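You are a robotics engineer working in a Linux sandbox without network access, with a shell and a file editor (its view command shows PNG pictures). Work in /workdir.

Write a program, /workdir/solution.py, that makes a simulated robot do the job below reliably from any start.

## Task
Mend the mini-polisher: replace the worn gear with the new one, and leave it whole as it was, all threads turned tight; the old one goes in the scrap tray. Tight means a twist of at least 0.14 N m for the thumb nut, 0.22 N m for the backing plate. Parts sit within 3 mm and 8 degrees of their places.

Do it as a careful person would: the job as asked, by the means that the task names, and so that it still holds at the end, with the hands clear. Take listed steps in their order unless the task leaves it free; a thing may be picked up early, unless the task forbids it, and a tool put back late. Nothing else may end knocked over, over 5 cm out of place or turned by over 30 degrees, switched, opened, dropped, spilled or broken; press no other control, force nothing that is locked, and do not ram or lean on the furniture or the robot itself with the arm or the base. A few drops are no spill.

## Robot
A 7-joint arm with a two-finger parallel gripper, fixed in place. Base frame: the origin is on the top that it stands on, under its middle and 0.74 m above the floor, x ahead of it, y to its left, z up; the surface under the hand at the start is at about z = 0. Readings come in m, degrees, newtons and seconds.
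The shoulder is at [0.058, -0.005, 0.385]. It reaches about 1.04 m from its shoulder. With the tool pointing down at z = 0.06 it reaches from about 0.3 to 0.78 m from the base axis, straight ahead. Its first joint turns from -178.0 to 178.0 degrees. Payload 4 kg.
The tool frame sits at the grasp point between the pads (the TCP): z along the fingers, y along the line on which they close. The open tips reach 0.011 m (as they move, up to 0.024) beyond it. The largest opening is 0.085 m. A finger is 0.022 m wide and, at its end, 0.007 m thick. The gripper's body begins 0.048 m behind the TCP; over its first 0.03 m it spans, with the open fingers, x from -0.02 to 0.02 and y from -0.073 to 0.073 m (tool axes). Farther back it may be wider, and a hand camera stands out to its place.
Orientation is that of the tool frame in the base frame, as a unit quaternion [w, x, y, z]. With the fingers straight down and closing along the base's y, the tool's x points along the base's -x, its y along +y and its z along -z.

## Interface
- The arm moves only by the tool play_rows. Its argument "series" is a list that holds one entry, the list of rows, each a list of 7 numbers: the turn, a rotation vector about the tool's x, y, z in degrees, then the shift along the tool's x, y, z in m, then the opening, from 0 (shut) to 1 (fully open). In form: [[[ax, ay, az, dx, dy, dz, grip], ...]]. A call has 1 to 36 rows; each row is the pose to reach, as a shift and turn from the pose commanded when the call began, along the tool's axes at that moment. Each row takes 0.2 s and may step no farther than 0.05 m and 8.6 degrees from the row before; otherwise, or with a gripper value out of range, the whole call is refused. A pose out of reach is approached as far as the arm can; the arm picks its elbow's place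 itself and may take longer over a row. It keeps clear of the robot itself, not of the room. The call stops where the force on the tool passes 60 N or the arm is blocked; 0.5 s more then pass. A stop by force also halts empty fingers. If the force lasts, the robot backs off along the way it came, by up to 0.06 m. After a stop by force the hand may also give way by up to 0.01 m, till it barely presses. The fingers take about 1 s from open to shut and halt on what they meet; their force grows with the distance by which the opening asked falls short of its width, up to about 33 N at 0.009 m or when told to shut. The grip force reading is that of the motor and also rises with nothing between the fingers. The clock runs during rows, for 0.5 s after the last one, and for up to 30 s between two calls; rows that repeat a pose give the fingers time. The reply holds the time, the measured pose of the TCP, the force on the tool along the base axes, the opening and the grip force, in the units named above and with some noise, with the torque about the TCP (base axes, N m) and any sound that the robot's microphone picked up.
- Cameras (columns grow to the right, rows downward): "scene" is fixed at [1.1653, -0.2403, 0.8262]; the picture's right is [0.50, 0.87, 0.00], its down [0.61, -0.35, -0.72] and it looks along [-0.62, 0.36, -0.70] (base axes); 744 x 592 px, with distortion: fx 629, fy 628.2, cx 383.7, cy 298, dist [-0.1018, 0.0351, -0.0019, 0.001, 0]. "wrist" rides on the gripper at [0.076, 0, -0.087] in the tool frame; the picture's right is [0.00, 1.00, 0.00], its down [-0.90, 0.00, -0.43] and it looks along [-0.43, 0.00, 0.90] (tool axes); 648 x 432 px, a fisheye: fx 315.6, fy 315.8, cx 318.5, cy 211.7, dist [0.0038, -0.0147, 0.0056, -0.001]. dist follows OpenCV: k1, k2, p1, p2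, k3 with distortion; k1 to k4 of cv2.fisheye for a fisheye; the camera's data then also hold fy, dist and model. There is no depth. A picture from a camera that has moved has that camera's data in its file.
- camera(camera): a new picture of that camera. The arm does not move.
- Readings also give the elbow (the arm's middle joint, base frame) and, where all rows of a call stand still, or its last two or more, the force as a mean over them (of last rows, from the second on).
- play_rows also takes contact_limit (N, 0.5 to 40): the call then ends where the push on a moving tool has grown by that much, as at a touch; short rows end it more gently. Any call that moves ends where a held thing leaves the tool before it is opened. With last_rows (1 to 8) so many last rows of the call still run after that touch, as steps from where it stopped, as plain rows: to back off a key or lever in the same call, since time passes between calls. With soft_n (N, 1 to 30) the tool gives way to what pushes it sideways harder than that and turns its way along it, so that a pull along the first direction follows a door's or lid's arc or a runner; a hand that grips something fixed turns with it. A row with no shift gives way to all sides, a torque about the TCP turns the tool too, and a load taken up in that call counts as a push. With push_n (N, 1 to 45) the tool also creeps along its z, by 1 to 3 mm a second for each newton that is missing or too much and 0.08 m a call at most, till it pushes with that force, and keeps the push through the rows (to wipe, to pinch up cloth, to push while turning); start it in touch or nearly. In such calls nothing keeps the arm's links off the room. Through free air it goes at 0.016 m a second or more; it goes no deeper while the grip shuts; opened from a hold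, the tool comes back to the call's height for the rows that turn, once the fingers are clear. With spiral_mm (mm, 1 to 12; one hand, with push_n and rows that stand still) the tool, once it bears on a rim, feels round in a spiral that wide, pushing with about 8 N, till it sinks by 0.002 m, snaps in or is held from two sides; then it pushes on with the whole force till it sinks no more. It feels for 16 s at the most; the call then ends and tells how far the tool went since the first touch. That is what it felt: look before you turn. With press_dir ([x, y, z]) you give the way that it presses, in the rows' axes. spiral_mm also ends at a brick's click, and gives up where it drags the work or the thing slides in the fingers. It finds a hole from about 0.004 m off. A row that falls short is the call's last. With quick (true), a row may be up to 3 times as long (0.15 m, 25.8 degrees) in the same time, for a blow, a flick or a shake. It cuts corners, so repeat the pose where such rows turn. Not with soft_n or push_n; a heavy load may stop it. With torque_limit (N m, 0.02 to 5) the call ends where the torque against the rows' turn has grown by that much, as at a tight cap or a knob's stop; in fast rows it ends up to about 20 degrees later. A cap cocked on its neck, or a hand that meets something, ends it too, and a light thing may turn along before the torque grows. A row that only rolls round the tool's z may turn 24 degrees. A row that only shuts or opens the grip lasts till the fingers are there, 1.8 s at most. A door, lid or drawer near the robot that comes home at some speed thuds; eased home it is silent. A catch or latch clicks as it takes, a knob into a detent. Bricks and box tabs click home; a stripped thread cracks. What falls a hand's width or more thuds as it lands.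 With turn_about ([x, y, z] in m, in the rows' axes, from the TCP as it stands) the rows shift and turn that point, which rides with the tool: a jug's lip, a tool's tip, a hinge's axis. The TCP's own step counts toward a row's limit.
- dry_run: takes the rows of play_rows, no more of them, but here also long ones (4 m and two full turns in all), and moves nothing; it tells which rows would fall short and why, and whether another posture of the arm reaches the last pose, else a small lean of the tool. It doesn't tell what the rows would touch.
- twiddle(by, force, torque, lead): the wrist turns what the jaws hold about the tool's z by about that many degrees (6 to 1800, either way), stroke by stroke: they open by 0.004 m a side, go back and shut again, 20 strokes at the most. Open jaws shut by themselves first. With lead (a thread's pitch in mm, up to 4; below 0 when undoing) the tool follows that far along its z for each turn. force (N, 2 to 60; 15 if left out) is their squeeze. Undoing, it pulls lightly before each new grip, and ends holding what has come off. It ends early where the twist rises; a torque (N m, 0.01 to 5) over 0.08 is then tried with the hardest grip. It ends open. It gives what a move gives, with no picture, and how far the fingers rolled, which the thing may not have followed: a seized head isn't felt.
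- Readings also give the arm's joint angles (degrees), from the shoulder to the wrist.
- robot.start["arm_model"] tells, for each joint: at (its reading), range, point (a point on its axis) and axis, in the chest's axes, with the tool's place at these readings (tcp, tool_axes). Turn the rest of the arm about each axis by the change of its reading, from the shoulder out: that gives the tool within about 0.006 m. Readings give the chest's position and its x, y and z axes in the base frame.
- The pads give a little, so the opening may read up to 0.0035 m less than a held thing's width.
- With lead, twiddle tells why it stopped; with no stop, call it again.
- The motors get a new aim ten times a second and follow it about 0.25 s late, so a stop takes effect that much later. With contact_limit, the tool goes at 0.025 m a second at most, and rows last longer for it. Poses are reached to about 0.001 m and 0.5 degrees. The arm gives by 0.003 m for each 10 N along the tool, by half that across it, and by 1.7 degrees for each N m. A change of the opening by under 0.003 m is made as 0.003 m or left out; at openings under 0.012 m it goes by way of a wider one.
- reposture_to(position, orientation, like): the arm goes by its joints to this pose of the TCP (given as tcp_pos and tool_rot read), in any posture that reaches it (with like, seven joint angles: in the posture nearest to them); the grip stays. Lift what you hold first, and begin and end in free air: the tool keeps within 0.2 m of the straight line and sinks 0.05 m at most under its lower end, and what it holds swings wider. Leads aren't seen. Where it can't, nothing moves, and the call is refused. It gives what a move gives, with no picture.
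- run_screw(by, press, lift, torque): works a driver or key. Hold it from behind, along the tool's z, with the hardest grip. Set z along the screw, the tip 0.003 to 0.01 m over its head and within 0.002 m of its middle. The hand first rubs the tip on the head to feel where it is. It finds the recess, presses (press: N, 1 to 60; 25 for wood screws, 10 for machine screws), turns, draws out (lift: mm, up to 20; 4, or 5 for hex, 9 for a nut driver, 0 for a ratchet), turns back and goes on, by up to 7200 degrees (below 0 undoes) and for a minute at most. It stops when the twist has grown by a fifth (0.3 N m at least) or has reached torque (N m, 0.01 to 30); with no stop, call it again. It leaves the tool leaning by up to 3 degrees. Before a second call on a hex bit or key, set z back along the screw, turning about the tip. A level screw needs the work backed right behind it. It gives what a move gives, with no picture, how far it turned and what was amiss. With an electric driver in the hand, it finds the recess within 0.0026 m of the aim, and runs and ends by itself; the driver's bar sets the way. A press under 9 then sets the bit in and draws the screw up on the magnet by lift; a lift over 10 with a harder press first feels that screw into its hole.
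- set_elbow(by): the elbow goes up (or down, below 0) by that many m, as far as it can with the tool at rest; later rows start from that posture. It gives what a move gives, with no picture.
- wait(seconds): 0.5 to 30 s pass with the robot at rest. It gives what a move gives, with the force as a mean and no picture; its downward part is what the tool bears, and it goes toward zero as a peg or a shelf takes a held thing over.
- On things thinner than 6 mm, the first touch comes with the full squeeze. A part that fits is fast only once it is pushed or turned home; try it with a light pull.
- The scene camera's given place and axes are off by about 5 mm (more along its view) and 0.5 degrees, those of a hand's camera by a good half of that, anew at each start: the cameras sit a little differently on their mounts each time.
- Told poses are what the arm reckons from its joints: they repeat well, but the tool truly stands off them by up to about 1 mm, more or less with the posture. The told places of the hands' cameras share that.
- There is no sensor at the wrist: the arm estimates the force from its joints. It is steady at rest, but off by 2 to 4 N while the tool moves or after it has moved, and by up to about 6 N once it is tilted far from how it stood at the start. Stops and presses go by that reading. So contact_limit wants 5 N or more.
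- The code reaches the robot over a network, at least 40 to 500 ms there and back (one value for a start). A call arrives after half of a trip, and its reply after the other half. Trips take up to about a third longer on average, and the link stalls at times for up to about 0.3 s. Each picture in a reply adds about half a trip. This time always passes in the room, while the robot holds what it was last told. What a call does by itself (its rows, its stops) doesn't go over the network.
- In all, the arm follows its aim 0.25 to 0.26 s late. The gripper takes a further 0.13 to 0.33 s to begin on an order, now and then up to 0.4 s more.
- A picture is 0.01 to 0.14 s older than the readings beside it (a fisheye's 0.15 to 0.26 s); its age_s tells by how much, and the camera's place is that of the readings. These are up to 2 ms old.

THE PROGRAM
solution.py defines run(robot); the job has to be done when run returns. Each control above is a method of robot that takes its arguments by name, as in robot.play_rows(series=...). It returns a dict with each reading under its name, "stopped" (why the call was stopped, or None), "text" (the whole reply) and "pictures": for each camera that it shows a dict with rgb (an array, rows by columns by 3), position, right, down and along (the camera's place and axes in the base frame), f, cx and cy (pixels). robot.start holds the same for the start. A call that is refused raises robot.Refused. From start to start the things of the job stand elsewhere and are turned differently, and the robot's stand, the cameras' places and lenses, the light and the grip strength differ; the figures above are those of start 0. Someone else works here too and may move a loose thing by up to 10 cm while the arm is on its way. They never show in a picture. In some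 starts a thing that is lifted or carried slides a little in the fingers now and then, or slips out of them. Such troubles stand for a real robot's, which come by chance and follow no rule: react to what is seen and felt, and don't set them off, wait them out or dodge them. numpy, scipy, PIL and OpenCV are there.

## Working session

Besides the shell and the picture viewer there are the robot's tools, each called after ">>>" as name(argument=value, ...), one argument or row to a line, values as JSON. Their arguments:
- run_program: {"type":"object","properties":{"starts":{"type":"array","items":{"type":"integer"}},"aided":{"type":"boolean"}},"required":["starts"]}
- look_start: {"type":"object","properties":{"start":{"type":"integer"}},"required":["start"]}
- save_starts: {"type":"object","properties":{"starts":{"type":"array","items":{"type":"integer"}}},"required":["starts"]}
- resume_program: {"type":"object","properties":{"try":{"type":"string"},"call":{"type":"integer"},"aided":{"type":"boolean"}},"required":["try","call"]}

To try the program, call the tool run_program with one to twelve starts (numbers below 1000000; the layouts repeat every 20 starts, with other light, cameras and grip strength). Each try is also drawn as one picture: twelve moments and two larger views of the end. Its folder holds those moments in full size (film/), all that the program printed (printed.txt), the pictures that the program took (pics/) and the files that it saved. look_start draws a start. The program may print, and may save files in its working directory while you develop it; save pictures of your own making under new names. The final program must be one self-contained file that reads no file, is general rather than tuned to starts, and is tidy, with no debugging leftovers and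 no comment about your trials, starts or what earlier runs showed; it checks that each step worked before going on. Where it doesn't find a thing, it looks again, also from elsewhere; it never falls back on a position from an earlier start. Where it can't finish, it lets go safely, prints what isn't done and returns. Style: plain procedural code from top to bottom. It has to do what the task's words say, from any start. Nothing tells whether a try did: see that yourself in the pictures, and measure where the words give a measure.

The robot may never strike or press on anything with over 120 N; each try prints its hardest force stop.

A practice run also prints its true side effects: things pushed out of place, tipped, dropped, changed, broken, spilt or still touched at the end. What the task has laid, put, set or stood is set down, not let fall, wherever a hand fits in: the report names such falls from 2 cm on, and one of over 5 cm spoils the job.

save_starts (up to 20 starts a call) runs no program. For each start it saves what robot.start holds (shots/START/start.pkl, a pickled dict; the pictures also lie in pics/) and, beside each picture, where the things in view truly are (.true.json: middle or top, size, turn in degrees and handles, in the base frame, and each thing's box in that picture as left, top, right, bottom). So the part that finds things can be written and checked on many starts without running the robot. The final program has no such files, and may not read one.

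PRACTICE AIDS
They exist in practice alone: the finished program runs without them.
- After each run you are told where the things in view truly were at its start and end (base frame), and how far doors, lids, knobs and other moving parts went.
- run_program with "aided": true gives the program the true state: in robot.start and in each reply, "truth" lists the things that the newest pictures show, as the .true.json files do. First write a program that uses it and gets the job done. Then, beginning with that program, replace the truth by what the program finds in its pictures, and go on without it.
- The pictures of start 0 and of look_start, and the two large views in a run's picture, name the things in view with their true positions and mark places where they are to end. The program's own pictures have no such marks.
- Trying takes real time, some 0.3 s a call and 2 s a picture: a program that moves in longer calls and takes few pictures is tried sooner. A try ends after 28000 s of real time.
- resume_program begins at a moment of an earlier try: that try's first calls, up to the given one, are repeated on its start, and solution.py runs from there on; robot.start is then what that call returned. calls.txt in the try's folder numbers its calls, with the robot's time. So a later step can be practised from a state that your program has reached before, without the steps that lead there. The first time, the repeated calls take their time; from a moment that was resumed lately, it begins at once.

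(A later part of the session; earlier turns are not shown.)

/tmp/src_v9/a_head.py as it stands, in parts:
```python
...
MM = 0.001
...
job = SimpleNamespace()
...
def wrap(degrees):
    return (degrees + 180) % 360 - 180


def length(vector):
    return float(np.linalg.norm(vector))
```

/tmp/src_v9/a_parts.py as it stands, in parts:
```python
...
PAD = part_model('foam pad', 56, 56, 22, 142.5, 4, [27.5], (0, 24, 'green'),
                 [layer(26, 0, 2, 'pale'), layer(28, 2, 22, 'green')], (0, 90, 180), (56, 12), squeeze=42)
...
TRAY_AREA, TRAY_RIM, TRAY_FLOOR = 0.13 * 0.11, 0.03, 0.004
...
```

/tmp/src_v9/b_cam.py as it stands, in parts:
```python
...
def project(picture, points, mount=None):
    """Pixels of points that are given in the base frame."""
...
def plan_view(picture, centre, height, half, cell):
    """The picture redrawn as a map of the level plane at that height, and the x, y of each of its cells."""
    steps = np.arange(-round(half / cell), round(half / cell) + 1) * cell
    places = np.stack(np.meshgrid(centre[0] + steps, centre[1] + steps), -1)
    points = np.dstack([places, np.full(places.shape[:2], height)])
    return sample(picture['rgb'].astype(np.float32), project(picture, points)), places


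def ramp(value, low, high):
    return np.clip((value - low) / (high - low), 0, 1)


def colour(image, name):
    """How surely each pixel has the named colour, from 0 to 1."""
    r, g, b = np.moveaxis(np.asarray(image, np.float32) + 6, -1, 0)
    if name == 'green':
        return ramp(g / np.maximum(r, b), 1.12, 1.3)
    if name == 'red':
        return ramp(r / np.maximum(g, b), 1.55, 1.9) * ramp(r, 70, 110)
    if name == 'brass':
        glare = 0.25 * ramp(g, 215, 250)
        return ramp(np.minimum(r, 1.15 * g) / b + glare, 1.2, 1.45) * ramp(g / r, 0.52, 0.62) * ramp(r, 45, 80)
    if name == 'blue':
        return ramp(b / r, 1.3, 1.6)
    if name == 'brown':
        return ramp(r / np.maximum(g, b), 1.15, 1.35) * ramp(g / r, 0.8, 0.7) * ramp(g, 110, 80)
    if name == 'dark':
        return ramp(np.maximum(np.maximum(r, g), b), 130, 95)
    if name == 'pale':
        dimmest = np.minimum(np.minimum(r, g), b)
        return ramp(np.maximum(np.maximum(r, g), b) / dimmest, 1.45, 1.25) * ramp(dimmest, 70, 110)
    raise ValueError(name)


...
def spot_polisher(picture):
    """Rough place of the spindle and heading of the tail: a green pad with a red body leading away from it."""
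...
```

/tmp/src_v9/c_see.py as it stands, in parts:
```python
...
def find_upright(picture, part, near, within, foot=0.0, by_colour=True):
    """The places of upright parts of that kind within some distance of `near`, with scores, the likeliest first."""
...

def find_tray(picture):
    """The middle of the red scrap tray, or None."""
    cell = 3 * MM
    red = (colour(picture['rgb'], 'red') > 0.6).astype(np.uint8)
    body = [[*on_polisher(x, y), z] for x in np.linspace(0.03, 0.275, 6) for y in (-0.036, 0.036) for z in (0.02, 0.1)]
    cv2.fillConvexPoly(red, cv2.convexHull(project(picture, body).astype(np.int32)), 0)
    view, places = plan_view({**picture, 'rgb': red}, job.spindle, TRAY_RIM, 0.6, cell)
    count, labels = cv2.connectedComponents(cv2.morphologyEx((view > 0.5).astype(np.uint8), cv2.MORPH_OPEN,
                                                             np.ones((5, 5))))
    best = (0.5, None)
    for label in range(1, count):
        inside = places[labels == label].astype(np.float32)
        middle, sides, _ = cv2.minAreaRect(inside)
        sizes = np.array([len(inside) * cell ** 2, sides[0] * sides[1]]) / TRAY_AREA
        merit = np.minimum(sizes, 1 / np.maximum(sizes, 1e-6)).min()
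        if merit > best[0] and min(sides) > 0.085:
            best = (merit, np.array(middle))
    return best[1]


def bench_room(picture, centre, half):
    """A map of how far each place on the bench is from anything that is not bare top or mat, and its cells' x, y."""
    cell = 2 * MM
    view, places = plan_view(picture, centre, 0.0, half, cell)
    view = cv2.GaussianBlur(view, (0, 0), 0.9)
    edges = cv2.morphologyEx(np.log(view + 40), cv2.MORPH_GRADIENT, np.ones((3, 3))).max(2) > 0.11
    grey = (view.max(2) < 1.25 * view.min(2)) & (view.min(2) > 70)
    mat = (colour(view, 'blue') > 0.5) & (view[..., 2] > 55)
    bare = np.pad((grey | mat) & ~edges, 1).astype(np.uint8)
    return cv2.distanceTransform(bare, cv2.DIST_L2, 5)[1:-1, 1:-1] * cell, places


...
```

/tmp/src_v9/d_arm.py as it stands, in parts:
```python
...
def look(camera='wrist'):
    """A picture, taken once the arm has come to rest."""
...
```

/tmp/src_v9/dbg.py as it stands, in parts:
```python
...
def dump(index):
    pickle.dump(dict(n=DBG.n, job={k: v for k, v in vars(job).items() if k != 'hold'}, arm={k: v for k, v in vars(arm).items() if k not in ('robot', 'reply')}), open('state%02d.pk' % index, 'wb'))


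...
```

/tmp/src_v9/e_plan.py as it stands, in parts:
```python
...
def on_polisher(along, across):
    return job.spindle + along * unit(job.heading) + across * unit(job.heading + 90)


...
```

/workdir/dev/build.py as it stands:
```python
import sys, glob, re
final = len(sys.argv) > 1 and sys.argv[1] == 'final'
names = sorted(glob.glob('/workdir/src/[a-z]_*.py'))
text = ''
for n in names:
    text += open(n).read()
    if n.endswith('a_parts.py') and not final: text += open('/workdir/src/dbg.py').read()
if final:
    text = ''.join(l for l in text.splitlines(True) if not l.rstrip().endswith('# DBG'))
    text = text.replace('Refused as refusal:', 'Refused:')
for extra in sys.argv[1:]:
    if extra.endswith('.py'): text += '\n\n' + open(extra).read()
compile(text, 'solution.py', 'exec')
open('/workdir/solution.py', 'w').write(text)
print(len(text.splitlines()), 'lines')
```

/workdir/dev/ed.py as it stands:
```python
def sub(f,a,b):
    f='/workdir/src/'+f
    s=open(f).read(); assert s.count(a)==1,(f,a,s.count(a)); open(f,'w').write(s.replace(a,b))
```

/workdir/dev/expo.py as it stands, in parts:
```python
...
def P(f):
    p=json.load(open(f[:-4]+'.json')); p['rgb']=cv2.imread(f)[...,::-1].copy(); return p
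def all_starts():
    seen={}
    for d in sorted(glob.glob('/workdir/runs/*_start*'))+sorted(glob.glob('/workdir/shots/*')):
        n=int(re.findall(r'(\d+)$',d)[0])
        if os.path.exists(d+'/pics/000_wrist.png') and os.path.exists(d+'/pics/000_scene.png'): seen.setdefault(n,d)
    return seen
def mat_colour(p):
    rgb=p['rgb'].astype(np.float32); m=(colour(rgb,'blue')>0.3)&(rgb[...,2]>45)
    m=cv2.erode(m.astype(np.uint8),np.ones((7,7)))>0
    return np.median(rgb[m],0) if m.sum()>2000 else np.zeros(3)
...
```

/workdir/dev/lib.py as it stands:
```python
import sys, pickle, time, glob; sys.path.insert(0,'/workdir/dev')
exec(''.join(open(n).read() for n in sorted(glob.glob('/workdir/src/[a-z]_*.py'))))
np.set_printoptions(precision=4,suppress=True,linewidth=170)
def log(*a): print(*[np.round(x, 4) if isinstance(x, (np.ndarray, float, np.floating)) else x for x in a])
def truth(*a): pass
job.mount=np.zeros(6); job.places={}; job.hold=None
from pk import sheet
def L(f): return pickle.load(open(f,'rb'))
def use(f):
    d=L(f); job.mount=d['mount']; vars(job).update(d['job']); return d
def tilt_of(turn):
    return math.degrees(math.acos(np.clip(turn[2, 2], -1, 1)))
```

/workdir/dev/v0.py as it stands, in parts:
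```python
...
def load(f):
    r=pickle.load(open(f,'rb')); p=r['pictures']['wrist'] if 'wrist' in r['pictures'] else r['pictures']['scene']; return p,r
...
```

View /tmp/s1.png

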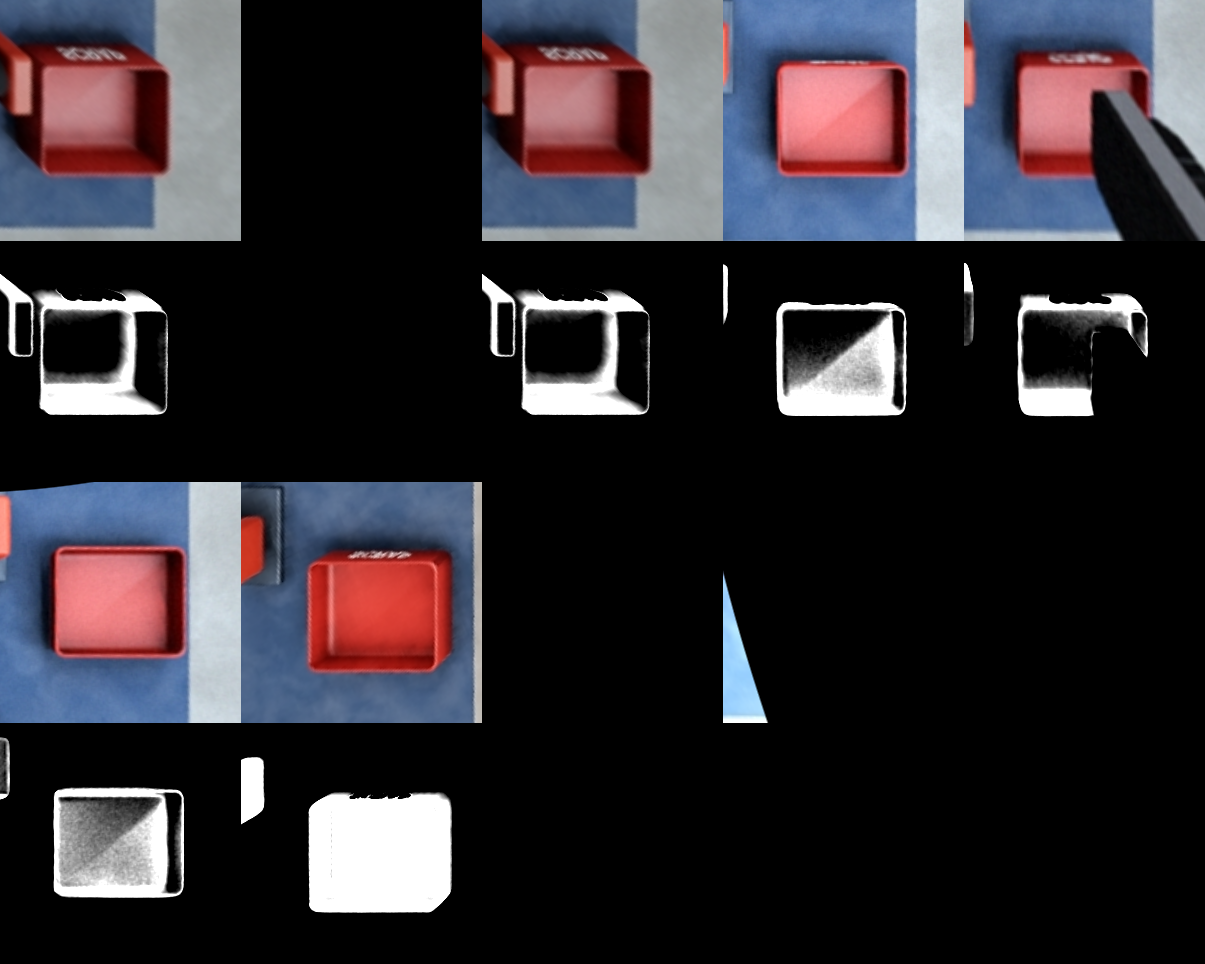

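```bash
cd /workdir && nproc; grep -n "'red'" src/*.py; python3 -c "
import json
for t in json.load(open('shots/600/pics/000_scene.true.json'))[:20] if isinstance(json.load(open('shots/600/pics/000_scene.true.json')),list) else [json.load(open('shots/600/pics/000_scene.true.json'))]: print(str(t)[:260])
" | tail -4
cat > dev/s4.py <<'E'
__name__='x'
exec(open('/workdir/dev/expo.py').read())
cv2.setNumThreads(1)
import collections
out=[]
k,m=int(sys.argv[2]),int(sys.argv[3])
for d in sorted(glob.glob('/workdir/shots/*'))[k::m]:
    T={}
    for c in ('scene','wrist'):
        t=json.load(open(f'{d}/pics/000_{c}.true.json')); T[c]={x['name']:x for x in (t if isinstance(t,list) else t['things'])}
    A={**T['scene'],**T['wrist']}
    if 'foam pad' not in A: continue
    pad=np.array(A['foam pad'].get('centre',A['foam pad'].get('middle'))[:2]); yaw=A['foam pad'].get('yaw',A['foam pad'].get('turn'))
    job.spindle,job.heading=pad,yaw; tray=on_polisher(0.365,0.07)
    for c in ('scene','wrist'):
        p0=P(f'{d}/pics/000_{c}.png')
        for gain in (0.75,1,1.4):
            p={**p0,'rgb':np.clip(p0['rgb']*float(gain),0,255).astype(np.uint8)}
            r=spot_polisher(p); t=find_tray(p)
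            a='none' if r is None else 'ok' if length(r[0]-pad)<0.04 and abs(wrap(r[1]-yaw))<15 else 'BAD'
            b='none' if t is None else 'ok' if length(t-tray)<0.04 else 'BAD'
            out.append((d[15:],c,gain,a,'foam pad' in T[c],b,'scrap tray' in T[c],None if t is None else length(t-tray)))
pickle.dump(out,open(f'/tmp/s4_{sys.argv[1]}_{k}.pk','wb'))
E
cat > dev/s4r.py <<'E'
import pickle,glob,sys,collections
for tag in sys.argv[1:]:
    out=sum((pickle.load(open(f,'rb')) for f in glob.glob(f'/tmp/s4_{tag}_*.pk')),[])
    print(tag)
    for c in ('scene','wrist'):
        for g in (0.75,1,1.4):
            o=[x for x in out if x[1]==c and x[2]==g]
            print(' ',c,g,'pol',dict(collections.Counter(x[3] for x in o)),'vis',sum(x[4] for x in o),'| tray',dict(collections.Counter(x[5] for x in o)),'vis',sum(x[6] for x in o),[(x[0],round(x[7],2)) for x in o if x[5]=='BAD'][:8])
E
n=$(nproc); time (for k in $(seq 0 $((n-1))); do OMP_NUM_THREADS=1 python3 dev/s4.py old $k $n >/tmp/s4.log 2>&1 & done; wait); tail -3 /tmp/s4.log; python3 dev/s4r.py old
```

```text
2
src/b_cam.py:55:    if name == 'red':
src/b_cam.py:97:    red = colour(picture['rgb'], 'red')
src/c_see.py:93:    red = (colour(picture['rgb'], 'red') > 0.6).astype(np.uint8)
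{'time_s': 0.0, 'things': [{'name': 'new gear', 'centre': [0.314, 0.261, 0.011], 'size': [0.051, 0.051, 0.022], 'yaw': 82.0, 'tilt': 0, 'foot_top_z': [0.0, 0.022], 'box': [155, 454, 198, 491]}, {'name': 'gear cover', 'centre': [0.49, 0.14, 0.087], 'size': [0.0
old
  scene 0.75 pol {'ok': 200} vis 200 | tray {'ok': 179, 'none': 21} vis 200 []
  scene 1 pol {'ok': 200} vis 200 | tray {'ok': 180, 'none': 20} vis 200 []
  scene 1.4 pol {'ok': 197, 'none': 3} vis 200 | tray {'ok': 175, 'none': 25} vis 200 []
  wrist 0.75 pol {'ok': 161, 'none': 39} vis 200 | tray {'none': 104, 'ok': 96} vis 200 []
  wrist 1 pol {'ok': 165, 'none': 35} vis 200 | tray {'none': 91, 'ok': 109} vis 200 []
  wrist 1.4 pol {'none': 89, 'ok': 110, 'BAD': 1} vis 200 | tray {'none': 145, 'ok': 55} vis 200 []
real	0m46.366s
user	1m18.854s
sys	0m12.200s
```

```bash
cd /workdir && sed -n 88,112p src/c_see.py; sed -n 88,112p src/b_cam.py; cat > /tmp/e.py <<'E'
import sys; sys.path.insert(0,'/workdir/dev')
from ed import sub
sub('b_cam.py','''        return ramp(r / np.maximum(g, b), 1.55, 1.9) * ramp(r, 70, 110)''','''        glare = 0.25 * ramp(r, 240, 258)
        return ramp((r / np.maximum(g, b) - 1) * (1 + 2 * glare), 0.15, 0.85) * ramp(r, 25, 50)''')
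s=open('/workdir/src/c_see.py').read()
a=s.index('def find_tray'); b=s.index('def bench_room')
s=s[:a]+'''def find_tray(picture):
    """The middle of the red scrap tray, or None. Glare may pale it, so several degrees of redness are tried."""
    cell = 3 * MM
    red = colour(picture['rgb'], 'red')
    body = [[*on_polisher(x, y), z] for x in np.linspace(0.03, 0.275, 6) for y in (-0.036, 0.036) for z in (0.02, 0.1)]
    cv2.fillConvexPoly(red, cv2.convexHull(project(picture, body).astype(np.int32)), 0)
    view, places = plan_view({**picture, 'rgb': red}, job.spindle, TRAY_RIM, 0.6, cell)
    best = (0.5, None)
    for level in (0.85, 0.6, 0.3):
        patches = cv2.morphologyEx((view > level).astype(np.uint8), cv2.MORPH_OPEN, np.ones((5, 5)))
        count, labels = cv2.connectedComponents(patches)
        for label in range(1, count):
            inside = places[labels == label].astype(np.float32)
            middle, sides, _ = cv2.minAreaRect(inside)
            sizes = np.array([len(inside) * cell ** 2, sides[0] * sides[1]]) / TRAY_AREA
            merit = np.minimum(sizes, 1 / np.maximum(sizes, 1e-6)).min()
            if merit > best[0] and min(sides) > 0.085 and np.mean(view[labels == label] > 0.95) > 0.15:
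                best = (merit, np.array(middle))
    return best[1]


'''+s[b:]
open('/workdir/src/c_see.py','w').write(s)
E
python3 /tmp/e.py
cat > dev/s4.sh <<'E'
for k in 0 1; do OMP_NUM_THREADS=1 python3 /workdir/dev/s4.py $1 $k 2 >/tmp/s4.log 2>&1 & done; wait; tail -3 /tmp/s4.log; python3 /workdir/dev/s4r.py $1
E
bash dev/s4.sh new
```

```text
def find_tray(picture):
    """The middle of the red scrap tray, or None."""
    cell = 3 * MM
    red = (colour(picture['rgb'], 'red') > 0.6).astype(np.uint8)
    body = [[*on_polisher(x, y), z] for x in np.linspace(0.03, 0.275, 6) for y in (-0.036, 0.036) for z in (0.02, 0.1)]
    cv2.fillConvexPoly(red, cv2.convexHull(project(picture, body).astype(np.int32)), 0)
    view, places = plan_view({**picture, 'rgb': red}, job.spindle, TRAY_RIM, 0.6, cell)
    count, labels = cv2.connectedComponents(cv2.morphologyEx((view > 0.5).astype(np.uint8), cv2.MORPH_OPEN,
                                                             np.ones((5, 5))))
    best = (0.5, None)
    for label in range(1, count):
        inside = places[labels == label].astype(np.float32)
        middle, sides, _ = cv2.minAreaRect(inside)
        sizes = np.array([len(inside) * cell ** 2, sides[0] * sides[1]]) / TRAY_AREA
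        merit = np.minimum(sizes, 1 / np.maximum(sizes, 1e-6)).min()
        if merit > best[0] and min(sides) > 0.085:
            best = (merit, np.array(middle))
    return best[1]


def bench_room(picture, centre, half):
    """A map of how far each place on the bench is from anything that is not bare top or mat, and its cells' x, y."""
    cell = 2 * MM


def spot_polisher(picture):
    """Rough place of the spindle and heading of the tail: a green pad with a red body leading away from it."""
    cell = 3 * MM
    view, places = plan_view(picture, BASE_AXIS, 0.16, 0.95, cell)
    green = colour(view, 'green')
    score = cv2.filter2D(green, -1, disc(0.027 / cell)) - cv2.filter2D(green, -1, disc(0.062 / cell, 0.046 / cell))
    score = cv2.GaussianBlur(score, (0, 0), 1.5)
    red = colour(picture['rgb'], 'red')
    headings = np.arange(-180, 180, 2.0)
    along, across = (a.ravel() for a in np.meshgrid(np.linspace(0.08, 0.16, 9), np.linspace(-0.03, 0.03, 7)))
    best = (0.25, None)
    for peak in peaks(score, 4, 0.05 / cell):
        body = [places[peak] + np.outer(along, unit(h)) + np.outer(across, unit(h + 90)) for h in headings]
        body = np.dstack([body, np.full((len(headings), len(along)), 0.06)])
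        redness = sample(red, project(picture, body)).mean(1)
        redness = sum(np.roll(redness, shift) for shift in range(-3, 4)) / 7
        merit = score[peak] * redness.max()
        if merit > best[0] and score[peak] > 0.6:
            best = (merit, (places[peak], headings[redness.argmax()]))
    return best[1]


new
  scene 0.75 pol {'ok': 200} vis 200 | tray {'ok': 198, 'none': 2} vis 200 []
  scene 1 pol {'ok': 200} vis 200 | tray {'ok': 198, 'none': 2} vis 200 []
  scene 1.4 pol {'ok': 200} vis 200 | tray {'ok': 198, 'none': 2} vis 200 []
  wrist 0.75 pol {'ok': 172, 'none': 28} vis 200 | tray {'ok': 171, 'none': 28, 'BAD': 1} vis 200 [('13', 0.05)]
  wrist 1 pol {'ok': 173, 'none': 27} vis 200 | tray {'ok': 171, 'none': 28, 'BAD': 1} vis 200 [('13', 0.05)]
  wrist 1.4 pol {'ok': 162, 'none': 38} vis 200 | tray {'ok': 167, 'none': 31, 'BAD': 2} vis 200 [('675', 0.06), ('13', 0.05)]
```

```bash
cd /workdir; sed -n 48,72p src/b_cam.py; sed -n 90,112p src/c_see.py; cat > dev/s5.py <<'E'
__name__='x'
exec(open('/workdir/dev/expo.py').read())
for f in sorted(glob.glob('/workdir/runs/064_start518/pics/*wrist.png')): print(f[-13:], spot_polisher(P(f)))
job.spindle=np.array([.44,.09]); job.heading=0
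for f in sorted(glob.glob('/workdir/runs/064_start516/pics/*.png'))[10:]: print(f[-13:], find_tray(P(f)))
E
python3 dev/s5.py
```

```text
def colour(image, name):
    """How surely each pixel has the named colour, from 0 to 1."""
    r, g, b = np.moveaxis(np.asarray(image, np.float32) + 6, -1, 0)
    if name == 'green':
        return ramp(g / np.maximum(r, b), 1.12, 1.3)
    if name == 'red':
        glare = 0.25 * ramp(r, 240, 258)
        return ramp((r / np.maximum(g, b) - 1) * (1 + 2 * glare), 0.15, 0.85) * ramp(r, 25, 50)
    if name == 'brass':
        glare = 0.25 * ramp(g, 215, 250)
        return ramp(np.minimum(r, 1.15 * g) / b + glare, 1.2, 1.45) * ramp(g / r, 0.52, 0.62) * ramp(r, 45, 80)
    if name == 'blue':
        return ramp(b / r, 1.3, 1.6)
    if name == 'brown':
        return ramp(r / np.maximum(g, b), 1.15, 1.35) * ramp(g / r, 0.8, 0.7) * ramp(g, 110, 80)
    if name == 'dark':
        return ramp(np.maximum(np.maximum(r, g), b), 130, 95)
    if name == 'pale':
        dimmest = np.minimum(np.minimum(r, g), b)
        return ramp(np.maximum(np.maximum(r, g), b) / dimmest, 1.45, 1.25) * ramp(dimmest, 70, 110)
    raise ValueError(name)


def find_tray(picture):
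    """The middle of the red scrap tray, or None. Glare may pale it, so several degrees of redness are tried."""
    cell = 3 * MM
    red = colour(picture['rgb'], 'red')
    body = [[*on_polisher(x, y), z] for x in np.linspace(0.03, 0.275, 6) for y in (-0.036, 0.036) for z in (0.02, 0.1)]
    cv2.fillConvexPoly(red, cv2.convexHull(project(picture, body).astype(np.int32)), 0)
    view, places = plan_view({**picture, 'rgb': red}, job.spindle, TRAY_RIM, 0.6, cell)
    best = (0.5, None)
    for level in (0.85, 0.6, 0.3):
        patches = cv2.morphologyEx((view > level).astype(np.uint8), cv2.MORPH_OPEN, np.ones((5, 5)))
        count, labels = cv2.connectedComponents(patches)
        for label in range(1, count):
            inside = places[labels == label].astype(np.float32)
            middle, sides, _ = cv2.minAreaRect(inside)
            sizes = np.array([len(inside) * cell ** 2, sides[0] * sides[1]]) / TRAY_AREA
            merit = np.minimum(sizes, 1 / np.maximum(sizes, 1e-6)).min()
            if merit > best[0] and min(sides) > 0.085 and np.mean(view[labels == label] > 0.95) > 0.15:
                best = (merit, np.array(middle))
    return best[1]


def bench_room(picture, centre, half):
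    """A map of how far each place on the bench is from anything that is not bare top or mat, and its cells' x, y."""
000_wrist.png None
005_wrist.png (array([0.495, 0.237]), np.float64(2.0))
011_wrist.png None
016_wrist.png (array([0.495, 0.24 ]), np.float64(0.0))
022_wrist.png (array([0.495, 0.246]), np.float64(2.0))
028_wrist.png None
035_wrist.png (array([0.492, 0.225]), np.float64(-14.0))
044_wrist.png (array([0.495, 0.237]), np.float64(0.0))
048_wrist.png (array([0.495, 0.237]), np.float64(2.0))
054_wrist.png (array([0.483, 0.252]), np.float64(8.0))
063_wrist.png (array([0.495, 0.237]), np.float64(2.0))
070_wrist.png None
078_wrist.png (array([0.495, 0.237]), np.float64(2.0))
041_scene.png None
047_wrist.png [0.803  0.1575]
049_scene.png None
052_wrist.png [0.803  0.1545]
054_scene.png None
057_wrist.png [0.7985 0.159 ]
059_scene.png None
062_wrist.png [0.8015 0.159 ]
064_scene.png None
067_wrist.png [0.7955 0.1605]
```

```bash
cd /workdir && sed -n 1,22p src/h_run.py; cat > /tmp/e.py <<'E'
import sys; sys.path.insert(0,'/workdir/dev')
from ed import sub
sub('b_cam.py','''        glare = 0.25 * ramp(r, 240, 258)
        return ramp((r / np.maximum(g, b) - 1) * (1 + 2 * glare), 0.15, 0.85) * ramp(r, 25, 50)''','''        glare = 0.5 * ramp(r, 240, 258)
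        return ramp((r / np.maximum(g, b) - 1) * (1 + glare), 0.15, 0.85) * ramp(r, 25, 50)''')
E
python3 /tmp/e.py
cat > dev/s6.py <<'E'
__name__='x'
exec(open('/workdir/dev/expo.py').read())
rows=[]
for n,d in all_starts().items():
    p=P(d+'/pics/000_wrist.png'); rgb=p['rgb'].astype(np.float32); m=mat_colour(p)
    if not m.sum(): continue
    mask=cv2.erode(((colour(rgb,'blue')>0.3)&(rgb[...,2]>45)).astype(np.uint8),np.ones((9,9)))>0
    hp=(rgb-cv2.GaussianBlur(rgb,(0,0),1.5))[...,1]
    g=rgb[...,1]; gr=lambda s:np.percentile(np.hypot(*np.gradient(cv2.GaussianBlur(g,(0,0),s))),99.5)
    rows.append((n,m[1],m[2]/m[0],m[1]/np.sqrt(m[0]*m[2]),np.median(np.abs(hp[mask]))*1.48,gr(0.3)/gr(2)))
R=np.array(rows)
for k,name in enumerate(('bright','b/r','g','noise','sharp'),1):
    o=R[np.argsort(R[:,k])]; print(name,'low',[(int(r[0]),round(float(r[k]),2)) for r in o[:5]],'med',round(o[len(o)//2,k],2),'high',[(int(r[0]),round(float(r[k]),2)) for r in o[-5:]])
E
python3 dev/s6.py
```

```text
# ---------------------------------------------------------------- the job

def locate_polisher():
    """Find the polisher roughly, looking from other places too if need be."""
    pictures = list(arm.robot.start['pictures'].values())
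    for direction in (0, 50, -50, 100, -100, None):
        for picture in pictures:
            rough = spot_polisher(picture)
            if rough:
                travel(rough[0], rough[1], height=0.33)
                close = spot_polisher(look())
                if close:
                    return close
        if direction is not None:
            for step in np.linspace(outward(arm.place), direction, 4)[1:]:
                move([*(BASE_AXIS + 0.45 * unit(step)), 0.42], step)
            pictures = [look(), look('scene')]
    raise Trouble('the polisher is nowhere to be seen')


def locate_tray():
    """Find the scrap tray; the arm, which may hide it from the scene camera, moves about and looks for it too."""
bright low [(606, 67.0), (662, 70.0), (746, 71.0), (605, 74.0), (646, 74.0)] med 98.0 high [(644, 126.0), (701, 132.0), (510, 134.0), (603, 137.0), (518, 167.0)]
b/r low [(772, 1.51), (512, 1.55), (672, 1.56), (669, 1.57), (653, 1.58)] med 1.84 high [(405, 2.14), (694, 2.18), (671, 2.21), (654, 2.24), (677, 2.3)]
g low [(709, 0.96), (624, 0.96), (768, 0.96), (756, 0.96), (771, 0.97)] med 1.0 high [(5, 1.04), (702, 1.04), (10, 1.04), (705, 1.05), (677, 1.06)]
noise low [(614, 0.76), (718, 0.77), (679, 0.8), (604, 0.81), (628, 0.83)] med 1.34 high [(691, 2.27), (739, 2.29), (500, 2.3), (682, 2.31), (410, 2.4)]
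sharp low [(679, 1.69), (413, 1.74), (668, 1.77), (745, 1.78), (753, 1.8)] med 2.37 high [(625, 3.04), (740, 3.05), (17, 3.05), (765, 3.07), (14, 3.13)]
```

```bash
cd /workdir && cat > /tmp/e.py <<'E'
import sys; sys.path.insert(0,'/workdir/dev')
from ed import sub
sub('h_run.py','''                close = spot_polisher(look())
                if close:
                    return close
''','''                from_above = look()
                close = spot_polisher(from_above)
                pads = find_upright(from_above, PAD, rough[0], 0.05, PAD.seat)
                if close or pads:
                    return close or (pads[0].place, rough[1])
''')
E
python3 /tmp/e.py; python3 dev/build.py
```

```text
1670 lines
```

>>> run_program(
  starts=[518,516,603,606,677,772,679,701],
)

```text
start 518: the program ran to its end; ended at 2256 s after 1023 calls; force stops 0; side effects: none; picture: runs/074_start518/film.png
truly, at the start (base frame, m): new gear middle [0.385, 0.25, 0.011], turned 41.0 degrees; gear cover middle [0.49, 0.24, 0.087], turned 0.0 degrees; grease seal middle [0.49, 0.24, 0.103], turned 0.0 degrees; dust collar middle [0.49, 0.24, 0.113], turned 0.0 degrees; foam pad middle [0.49, 0.24, 0.154], turned 0.0 degrees; thumb nut middle [0.49, 0.194, 0.096], turned 0.0 degrees; thumb nut middle [0.49, 0.286, 0.096], turned 0.0 degrees; backing plate middle [0.49, 0.24, 0.13], turned 0.0 degrees; scrap tray top [0.855, 0.31, 0.004], turned 0.0 degrees; leaflet middle [0.376, 0.533, 0.133], turned 3.0 degrees
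truly, at the end (base frame, m): new gear middle [0.49, 0.24, 0.074], turned -179.0 degrees; ball bearing middle [0.49, 0.24, 0.09], turned 165.0 degrees; gear cover middle [0.508, -0.061, 0.012], turned -22.0 degrees; grease seal middle [0.338, 0.18, 0.004], turned 0.0 degrees; dust collar middle [0.406, 0.072, 0.006], turned 0.0 degrees; foam pad middle [0.49, 0.06, 0.011], turned 0.0 degrees; thumb nut middle [0.654, 0.078, 0.013], turned -142.0 degrees; thumb nut middle [0.419, 0.007, 0.013], turned -176.0 degrees; backing plate middle [0.582, 0.063, 0.012], turned 90.0 degrees; worn gear middle [0.84, 0.305, 0.015], turned 21.0 degrees; scrap tray top [0.855, 0.31, 0.004], turned 0.0 degrees; leaflet middle [0.376, 0.533, 0.133], turned 3.0 degrees
Stopped: the gear cover is nowhere to be seen. Not done: fit the gear cover; fit the left thumb nut; fit the right thumb nut; fit the grease seal; fit the dust collar; fit the backing plate; fit the foam pad

start 516: the program crashed; ended at 1075 s after 609 calls; force stops 0; side effects: mini seal is still touched; picture: runs/074_start516/film.png
truly, at the start (base frame, m): new gear middle [0.197, 0.201, 0.011], turned -85.0 degrees; gear cover middle [0.44, 0.09, 0.087], turned 0.0 degrees; grease seal middle [0.44, 0.09, 0.103], turned 0.0 degrees; dust collar middle [0.44, 0.09, 0.113], turned 0.0 degrees; foam pad middle [0.44, 0.09, 0.154], turned 0.0 degrees; thumb nut middle [0.44, 0.044, 0.096], turned 0.0 degrees; thumb nut middle [0.44, 0.136, 0.096], turned 0.0 degrees; backing plate middle [0.44, 0.09, 0.13], turned 0.0 degrees; scrap tray top [0.805, 0.16, 0.004], turned 0.0 degrees; leaflet middle [0.46, 0.339, 0.133], turned 7.0 degrees
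truly, at the end (base frame, m): gear cover middle [0.44, 0.09, 0.087], turned 0.0 degrees; grease seal middle [0.44, 0.09, 0.105], turned 131.0 degrees; dust collar middle [0.6, -0.078, 0.006], turned 5.0 degrees; foam pad middle [0.441, -0.09, 0.011], turned 0.0 degrees; thumb nut middle [0.44, 0.044, 0.096], turned 143.0 degrees; thumb nut middle [0.44, 0.136, 0.096], turned -130.0 degrees; backing plate middle [0.527, -0.088, 0.012], turned 91.0 degrees; worn gear middle [0.786, 0.157, 0.015], turned 12.0 degrees; scrap tray top [0.805, 0.16, 0.004], turned 0.0 degrees; leaflet middle [0.46, 0.339, 0.133], turned 7.0 degrees; scrap tray middle [0.805, 0.16, 0.015], turned 0.0 degrees
Stopped: row 1 steps farther than a row can; nothing moved. Not done: fit the grease seal; fit the dust collar; fit the backing plate; fit the foam pad
Traceback (most recent call last):
  File "solution.py", line 1669, in run
    withdraw()
    ~~~~~~~~^^
  File "solution.py", line 1646, in withdraw
    descend(0.02, step=4 * MM)
    ~~~~~~~^^^^^^^^^^^^^^^^^^^
  File "solution.py", line 677, in descend
    if move([*arm.place[:2], height - beyond], step=step, free=False, contact_limit=6):
       ~~~~^^^^^^^^^^^^^^^^^^^^^^^^^^^^^^^^^^^^^^^^^^^^^^^^^^^^^^^^^^^^^^^^^^^^^^^^^^^
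  File "solution.py", line 635, in move
    if not play(rows + rows[-1:] * hold, **options):
           ~~~~^^^^^^^^^^^^^^^^^^^^^^^^^^^^^^^^^^^^
  File "solution.py", line 614, in play
    arm.reply = arm.robot.play_rows(series=series_of(rows), **options)
                ~~~~~~~~~~~~~~~~~~~^^^^^^^^^^^^^^^^^^^^^^^^^^^^^^^^^^^
Refused: row 1 steps farther than a row can; nothing moved

start 603: the program ran to its end; ended at 1795 s after 919 calls; force stops 0; side effects: none; picture: runs/074_start603/film.png
truly, at the start (base frame, m): new gear middle [0.309, -0.028, 0.011], turned -80.0 degrees; gear cover middle [0.49, 0.19, 0.087], turned 0.0 degrees; grease seal middle [0.49, 0.19, 0.103], turned 0.0 degrees; dust collar middle [0.49, 0.19, 0.113], turned 0.0 degrees; foam pad middle [0.49, 0.19, 0.154], turned 0.0 degrees; thumb nut middle [0.49, 0.144, 0.096], turned 0.0 degrees; thumb nut middle [0.49, 0.236, 0.096], turned 0.0 degrees; backing plate middle [0.49, 0.19, 0.13], turned 0.0 degrees; scrap tray top [0.855, 0.26, 0.004], turned 0.0 degrees
truly, at the end (base frame, m): gear cover middle [0.49, 0.19, 0.087], turned 0.0 degrees; grease seal middle [0.491, 0.19, 0.103], turned 1.0 degrees; dust collar middle [0.491, 0.19, 0.113], turned -75.0 degrees; foam pad middle [0.489, 0.19, 0.153], turned 89.0 degrees; thumb nut middle [0.49, 0.144, 0.096], turned 38.0 degrees; thumb nut middle [0.49, 0.236, 0.096], turned 162.0 degrees; backing plate middle [0.49, 0.19, 0.13], turned -113.0 degrees; worn gear middle [0.841, 0.255, 0.015], turned 18.0 degrees; scrap tray top [0.855, 0.26, 0.004], turned 0.0 degrees; leaflet middle [0.487, 0.485, 0.133], turned 3.0 degrees
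The new gear is in, the polisher is whole and tight, and the worn gear is in the scrap tray.

start 606: the program ran to its end; ended at 1227 s after 642 calls; force stops 0; side effects: none; picture: runs/074_start606/film.png
truly, at the start (base frame, m): new gear middle [0.138, -0.244, 0.011], turned -85.0 degrees; gear cover middle [0.14, -0.44, 0.087], turned -90.0 degrees; grease seal middle [0.14, -0.44, 0.103], turned -90.0 degrees; dust collar middle [0.14, -0.44, 0.113], turned -90.0 degrees; foam pad middle [0.14, -0.44, 0.154], turned -90.0 degrees; thumb nut middle [0.094, -0.44, 0.096], turned -90.0 degrees; thumb nut middle [0.186, -0.44, 0.096], turned -90.0 degrees; backing plate middle [0.14, -0.44, 0.13], turned -90.0 degrees; scrap tray top [0.21, -0.805, 0.004], turned -90.0 degrees
truly, at the end (base frame, m): gear cover middle [0.14, -0.44, 0.087], turned -90.0 degrees; grease seal middle [0.14, -0.441, 0.103], turned -88.0 degrees; dust collar middle [0.14, -0.44, 0.113], turned -90.0 degrees; foam pad middle [0.14, -0.441, 0.153], turned -103.0 degrees; thumb nut middle [0.094, -0.44, 0.096], turned 143.0 degrees; thumb nut middle [0.186, -0.44, 0.096], turned 137.0 degrees; backing plate middle [0.14, -0.44, 0.13], turned 31.0 degrees; worn gear middle [0.208, -0.79, 0.015], turned -80.0 degrees; scrap tray top [0.21, -0.805, 0.004], turned -90.0 degrees; leaflet middle [0.387, -0.469, 0.133], turned -93.0 degrees
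The new gear is in, the polisher is whole and tight, and the worn gear is in the scrap tray.

start 677: the program ran to its end; ended at 563 s after 309 calls; force stops 0; side effects: none; picture: runs/074_start677/film.png
truly, at the start (base frame, m): new gear middle [0.267, -0.28, 0.011], turned -60.0 degrees; gear cover middle [0.41, -0.212, 0.087], turned -45.0 degrees; grease seal middle [0.41, -0.212, 0.103], turned -45.0 degrees; dust collar middle [0.41, -0.212, 0.113], turned -45.0 degrees; foam pad middle [0.41, -0.212, 0.154], turned -45.0 degrees; thumb nut middle [0.378, -0.245, 0.096], turned -45.0 degrees; thumb nut middle [0.443, -0.18, 0.096], turned -45.0 degrees; backing plate middle [0.41, -0.212, 0.13], turned -45.0 degrees; scrap tray top [0.718, -0.421, 0.004], turned -45.0 degrees; leaflet middle [0.636, 0.023, 0.133], turned -47.0 degrees
truly, at the end (base frame, m): new gear middle [0.267, -0.28, 0.011], turned -60.0 degrees; ball bearing middle [0.41, -0.212, 0.09], turned -45.0 degrees; gear cover middle [0.615, -0.159, 0.012], turned -24.0 degrees; grease seal middle [0.603, -0.238, 0.004], turned 8.0 degrees; dust collar middle [0.493, -0.081, 0.006], turned -45.0 degrees; foam pad middle [0.434, -0.031, 0.011], turned -45.0 degrees; thumb nut middle [0.651, -0.254, 0.013], turned -173.0 degrees; thumb nut middle [0.389, 0.034, 0.013], turned -161.0 degrees; backing plate middle [0.556, -0.142, 0.012], turned 76.0 degrees; worn gear middle [0.41, -0.212, 0.074], turned -45.0 degrees; scrap tray top [0.718, -0.421, 0.004], turned -45.0 degrees; leaflet middle [0.653, 0.044, 0.133], turned -43.0 degrees; scrap tray middle [0.718, -0.421, 0.015], turned -45.0 degrees
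Stopped: there is no room to set down the gear cover. Not done: take off the gear cover; take off the ball bearing; take off the worn gear; fit the new gear; fit the ball bearing; fit the gear cover; fit the left thumb nut; fit the right thumb nut; fit the grease seal; fit the dust collar; fit the backing plate; fit the foam pad

start 772: the program ran to its end; ended at 183 s after 144 calls; force stops 0; side effects: mini pad is still touched; picture: runs/074_start772/film.png
truly, at the start (base frame, m): new gear middle [0.166, 0.214, 0.011], turned -168.0 degrees; gear cover middle [0.39, 0.29, 0.087], turned 0.0 degrees; grease seal middle [0.39, 0.29, 0.103], turned 0.0 degrees; dust collar middle [0.39, 0.29, 0.113], turned 0.0 degrees; foam pad middle [0.39, 0.29, 0.154], turned 0.0 degrees; thumb nut middle [0.39, 0.244, 0.096], turned 0.0 degrees; thumb nut middle [0.39, 0.336, 0.096], turned 0.0 degrees; backing plate middle [0.39, 0.29, 0.13], turned 0.0 degrees; scrap tray top [0.755, 0.36, 0.004], turned 0.0 degrees; leaflet middle [0.395, 0.584, 0.133], turned 10.0 degrees
truly, at the end (base frame, m): new gear middle [0.166, 0.214, 0.011], turned -168.0 degrees; gear cover middle [0.39, 0.29, 0.087], turned 0.0 degrees; grease seal middle [0.39, 0.29, 0.103], turned 0.0 degrees; dust collar middle [0.39, 0.29, 0.113], turned 0.0 degrees; foam pad middle [0.441, 0.531, 0.264], turned 103.0 degrees; thumb nut middle [0.39, 0.244, 0.096], turned 0.0 degrees; thumb nut middle [0.39, 0.336, 0.096], turned 0.0 degrees; backing plate middle [0.39, 0.29, 0.13], turned 0.0 degrees; scrap tray top [0.755, 0.36, 0.004], turned 0.0 degrees; leaflet middle [0.377, 0.645, 0.133], turned 2.0 degrees; scrap tray middle [0.755, 0.36, 0.015], turned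 0.0 degrees
Stopped: there is no room to set down the foam pad. Not done: take off the foam pad; take off the backing plate; take off the dust collar; take off the grease seal; take off the right thumb nut; take off the left thumb nut; take off the gear cover; take off the ball bearing; take off the worn gear; fit the new gear; fit the ball bearing; fit the gear cover; fit the left thumb nut; fit the right thumb nut; fit the grease seal; fit the dust collar; fit the backing plate; fit the foam pad

start 679: the program ran to its end; ended at 1243 s after 662 calls; force stops 0; side effects: none; picture: runs/074_start679/film.png
truly, at the start (base frame, m): new gear middle [0.284, 0.324, 0.011], turned -63.0 degrees; gear cover middle [0.39, 0.24, 0.087], turned 0.0 degrees; grease seal middle [0.39, 0.24, 0.103], turned 0.0 degrees; dust collar middle [0.39, 0.24, 0.113], turned 0.0 degrees; foam pad middle [0.39, 0.24, 0.154], turned 0.0 degrees; thumb nut middle [0.39, 0.194, 0.096], turned 0.0 degrees; thumb nut middle [0.39, 0.286, 0.096], turned 0.0 degrees; backing plate middle [0.39, 0.24, 0.13], turned 0.0 degrees; scrap tray top [0.755, 0.31, 0.004], turned 0.0 degrees
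truly, at the end (base frame, m): gear cover middle [0.39, 0.24, 0.087], turned 0.0 degrees; grease seal middle [0.39, 0.24, 0.103], turned -180.0 degrees; dust collar middle [0.39, 0.24, 0.113], turned 0.0 degrees; foam pad middle [0.39, 0.24, 0.153], turned 0.0 degrees; thumb nut middle [0.39, 0.194, 0.096], turned -110.0 degrees; thumb nut middle [0.39, 0.286, 0.096], turned -113.0 degrees; backing plate middle [0.39, 0.24, 0.13], turned 143.0 degrees; worn gear middle [0.745, 0.307, 0.015], turned 24.0 degrees; scrap tray top [0.755, 0.31, 0.004], turned 0.0 degrees; leaflet middle [0.281, 0.554, 0.133], turned 9.0 degrees
The new gear is in, the polisher is whole and tight, and the worn gear is in the scrap tray.

start 701: the program ran to its end; ended at 1208 s after 642 calls; force stops 0; side effects: none; picture: runs/074_start701/film.png
truly, at the start (base frame, m): new gear middle [0.584, 0.441, 0.011], turned -116.0 degrees; gear cover middle [0.39, 0.24, 0.087], turned 0.0 degrees; grease seal middle [0.39, 0.24, 0.103], turned 0.0 degrees; dust collar middle [0.39, 0.24, 0.113], turned 0.0 degrees; foam pad middle [0.39, 0.24, 0.154], turned 0.0 degrees; thumb nut middle [0.39, 0.194, 0.096], turned 0.0 degrees; thumb nut middle [0.39, 0.286, 0.096], turned 0.0 degrees; backing plate middle [0.39, 0.24, 0.13], turned 0.0 degrees; scrap tray top [0.755, 0.31, 0.004], turned 0.0 degrees
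truly, at the end (base frame, m): gear cover middle [0.39, 0.24, 0.087], turned 0.0 degrees; grease seal middle [0.39, 0.241, 0.103], turned 16.0 degrees; dust collar middle [0.39, 0.24, 0.113], turned 0.0 degrees; foam pad middle [0.39, 0.24, 0.153], turned -14.0 degrees; thumb nut middle [0.39, 0.194, 0.096], turned -111.0 degrees; thumb nut middle [0.39, 0.286, 0.096], turned -112.0 degrees; backing plate middle [0.39, 0.24, 0.13], turned 133.0 degrees; worn gear middle [0.741, 0.304, 0.015], turned 23.0 degrees; scrap tray top [0.755, 0.31, 0.004], turned 0.0 degrees; leaflet middle [0.292, 0.538, 0.133], turned 13.0 degrees
The new gear is in, the polisher is whole and tight, and the worn gear is in the scrap tray.
```

```bash
cd /workdir && awk '/===== fit the grease/,0' runs/074_start516/log.txt | cut -c1-210 | tail -24; echo ---772; grep -v '^#\|^    |\|^rivals\|   T' runs/074_start772/log.txt | cut -c1-160 | head -30; tail -22 runs/074_start772/log.txt | cut -c1-170
```

```text
spot grease seal [([0.3852, 0.0139], 0.98, 0.95)]
rivals []
#587 move<grip_upright<pick_up t 1048.8 p [0.3817, 0.0079, 0.0396] a -119.8 F [1.1, 0.2, 0.7] Tz -0.07 w 0.0408 gf 0.1 J [28, 59, -11] 
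#588 move<descend<grip_upright t 1050.2 p [0.3818, 0.0084, 0.0268] a -119.8 F [1.6, 0.9, 0.8] Tz 0.08 w 0.0408 gf 0.0 J [27, 58, -10] 
#589 jaws<grip<grip_upright t 1051.5 p [0.3818, 0.0084, 0.0268] a -119.8 F [1.6, 0.93, 0.83] Tz 0.08 w 0.0268 gf 31.7 J [27, 58, -10] 
#591 PIC 0591_see_in_hand wrist
in hand grease seal hold [ 1.2008 -0.     27.5357] [([-0.32, 0.38], 0.93, 0.71)]
#592 move<travel<bring_over t 1054.0 p [0.3811, 0.0084, 0.1723] a -120.0 F [0.4, 0.7, 0.5] Tz 0.04 w 0.0268 gf 31.7 J [37, 77, -29] 
#593 move<travel<bring_over t 1057.8 p [0.4472, 0.0909, 0.1726] a 0.1 F [0.9, 0.6, 0.0] Tz -0.05 w 0.0268 gf 31.2 J [43, 55, 27] 
#594 move<bring_over<put_on t 1058.5 p [0.4467, 0.0903, 0.1632] a -0.1 F [0.8, 0.4, -0.5] Tz -0.1 w 0.0264 gf 31.5 J [43, 54, 28] 
#596 PIC 0596_see_in_hand wrist
in hand grease seal hold [ 1.2008 -0.     27.5357] [([-0.26, 0.72], 0.56, 0.5)]
#597 move<lower_onto_post<put_on t 1060.4 p [0.4471, 0.0902, 0.1613] a -0.1 F [0.9, 1.4, -0.5] Tz -0.03 w 0.0264 gf 31.7 J [43, 54, 28] 
#598 move<descend<lower_onto_post t 1062.1 p [0.4472, 0.0903, 0.1565] a -0.1 F [1.1, 1.5, -1.2] Tz -0.07 w 0.0264 gf 32.4 J [42, 54, 28] stopped in row 5: the force on the tool changed by as much as was asked; 
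lowered grease seal 0 0.4
#599 move<shove<wring t 1063.3 p [0.4471, 0.0902, 0.1565] a -0.1 F [1.27, 1.34, 9.49] Tz -0.07 w 0.0264 gf 31.5 J [42, 54, 28] 
#600 roll<wring<put_on t 1064.9 p [0.4465, 0.0904, 0.1502] a 89.7 F [2.1, 0.6, 7.7] Tz -0.08 w 0.0268 gf 31.7 J [0, -16, 69] 
#601 roll<wring<put_on t 1066.6 p [0.4457, 0.0905, 0.146] a 0.4 F [3.9, 0.0, 7.3] Tz 0.14 w 0.0264 gf 32.2 J [42, 53, 29] 
#602 roll<wring<put_on t 1068.2 p [0.446, 0.0902, 0.1409] a 89.7 F [4.2, 0.7, 6.8] Tz 0.11 w 0.0264 gf 31.9 J [0, -16, 69] 
#603 roll<wring<put_on t 1069.9 p [0.4457, 0.0907, 0.137] a 0.4 F [7.5, 1.1, 10.2] Tz 0.17 w 0.0264 gf 31.6 J [42, 52, 30] 
#604 roll<wring<put_on t 1071.6 p [0.4456, 0.0901, 0.1321] a 89.8 F [6.7, -0.1, 8.2] Tz -0.07 w 0.0264 gf 32.2 J [0, -17, 68] 
#605 roll<wring<put_on t 1073.3 p [0.4454, 0.0908, 0.1285] a 0.3 F [10.8, 0.4, 8.6] Tz 0.24 w 0.0264 gf 32.1 J [42, 51, 30] 
#606 roll<wring<put_on t 1074.9 p [0.4454, 0.0889, 0.1269] a 89.3 F [9.8, -2.3, 13.7] Tz -0.19 w 0.0264 gf 31.5 J [0, -16, 68] 
park grease seal [ 0.3547 -0.1992] 0.0305
---772
===== find the polisher, the new gear and the scrap tray
calib 8 [ 0.3899  0.2901 -0.0373] [-0.7095  2.9873  4.2319  1.3702  1.6711  5.0559] rms 0.1136
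calib 8 [ 0.3899  0.2901 -0.0205] [-0.7265  3.041   4.2741  1.6731  1.7468  4.9308] rms 0.1129
side 1 {1: np.int64(0), -1: np.int64(0)}
spot new gear [([0.3611, 0.2984], 0.44, 0.3), ([0.4346, 0.6068], 0.32, 0.21)]
spot new gear [([0.3612, 0.2816], 0.48, 0.32), ([0.1681, 0.2144], 0.42, 0.41)]
spot new gear [([0.3537, 0.2213], 0.39, 0.36), ([0.3539, 0.3581], 0.36, 0.3)]
spot new gear [([0.1676, 0.215], 0.32, 0.48)]
spot new gear [([0.423, 0.3582], 0.35, 0.5), ([0.4231, 0.2217], 0.35, 0.45)]
spot new gear [([0.1685, 0.2145], 0.44, 0.42), ([0.388, 0.2561], 0.32, 0.47)]
spot new gear [([0.3695, 0.2213], 0.35, 0.43), ([0.3693, 0.3584], 0.35, 0.42)]
spot new gear [([0.3897, 0.3376], 0.36, 0.22)]
spot new gear [([0.1668, 0.2149], 0.68, 0.51)]
again [0.1668 0.2149] [1, 1]
tray [0.7604 0.3786]
===== take off the foam pad
park foam pad [0.338  0.4141] -0.0096
park foam pad [0.144  0.3801] 0.0012
park foam pad [0.334  0.4141] -0.0072
park foam pad [0.146  0.3801] 0.0016
park foam pad [0.336  0.4121] -0.0064
park foam pad [0.334  0.4121] -0.0076
park foam pad [0.144  0.3801] 0.0004
park foam pad [0.334  0.4141] -0.0076
#120 PIC 0120_look_at wrist
park foam pad [0.334  0.4141] -0.0076
#121 move<travel<look_at t 148.9 p [0.1393, 0.5301, 0.2796] a 90.0 F [0.4, 0.1, 1.0] Tz 0.05 w 0.0429 gf 3.2 J [57, -48, -16] 
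#123 PIC 0123_look_at wrist
#124 move<travel<look_at t 151.6 p [0.2906, 0.53, 0.2797] a 89.9 F [0.4, -0.9, 0.7] Tz 0.1 w 0.0429 gf 2.6 J [45, -48, 1] 
#126 PIC 0126_look_at wrist
#127 move<travel<look_at t 154.2 p [0.4401, 0.5305, 0.28] a 90.0 F [-0.1, 1.0, 0.1] Tz 0.06 w 0.0429 gf 2.5 J [41, -45, 20] 
#129 PIC 0129_look_at wrist
#130 move<descend<withdraw t 160.4 p [0.4404, 0.5301, 0.1927] a 89.9 F [0.2, 0.6, 0.5] Tz 0.03 w 0.0429 gf 3.0 J [40, -44, 17] 
#131 move<descend<withdraw t 165.1 p [0.4405, 0.5299, 0.1198] a 89.9 F [-0.3, -1.1, 1.1] Tz -0.04 w 0.0429 gf 2.4 J [39, -43, 15] stopped in row 21: the force on the tool
#132 move<descend<withdraw t 166.3 p [0.4403, 0.53, 0.1176] a 89.9 F [-0.89, -0.92, 1.68] Tz 0.02 w 0.0429 gf 2.4 J [39, -43, 15] 
#133 move<descend<withdraw t 169.7 p [0.4407, 0.5297, 0.071] a 90.0 F [0.9, -0.8, 0.5] Tz -0.01 w 0.0429 gf 2.4 J [40, -41, 14] stopped in row 14: the force on the tool c
#134 move<descend<withdraw t 170.9 p [0.441, 0.5299, 0.0689] a 90.2 F [0.4, -2.18, 3.06] Tz 0.07 w 0.0429 gf 2.7 J [39, -41, 14] 
#135 move<descend<withdraw t 172.7 p [0.441, 0.5302, 0.0541] a 90.2 F [0.1, 0.4, -1.0] Tz -0.02 w 0.0429 gf 2.6 J [40, -40, 14] stopped in row 6: the force on the tool ch
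#136 move<descend<withdraw t 173.9 p [0.4407, 0.5301, 0.0523] a 90.0 F [0.24, -0.47, 0.39] Tz 0.02 w 0.0429 gf 2.4 J [40, -40, 14] 
#137 move<descend<withdraw t 175.2 p [0.4411, 0.5301, 0.0471] a 90.2 F [0.5, -0.4, 1.0] Tz -0.07 w 0.0429 gf 2.2 J [40, -40, 14] stopped in row 4: the force on the tool c
#138 move<descend<withdraw t 176.4 p [0.4404, 0.5295, 0.045] a 90.1 F [-0.17, -1.39, 1.15] Tz -0.03 w 0.0429 gf 2.1 J [40, -40, 14] 
#139 move<descend<withdraw t 177.6 p [0.4408, 0.5297, 0.0431] a 90.2 F [-0.1, -0.6, 1.1] Tz -0.05 w 0.0429 gf 2.2 J [40, -39, 14] stopped in row 3: the force on the tool 
#140 move<descend<withdraw t 178.8 p [0.4406, 0.5301, 0.0416] a 90.2 F [-0.55, -1.75, 3.27] Tz -0.04 w 0.0429 gf 2.7 J [40, -39, 14] 
#141 move<descend<withdraw t 180.1 p [0.4414, 0.5312, 0.0369] a 90.3 F [-0.2, -0.9, 1.1] Tz -0.03 w 0.0429 gf 2.7 J [40, -39, 14] stopped in row 4: the held thing left th
#142 move<withdraw t 182.1 p [0.4407, 0.5311, 0.2803] a 90.3 F [0.3, -0.1, 1.3] Tz -0.03 w 0.0429 gf 2.4 J [41, -44, 20] 
#144 PIC 0144_run scene
```

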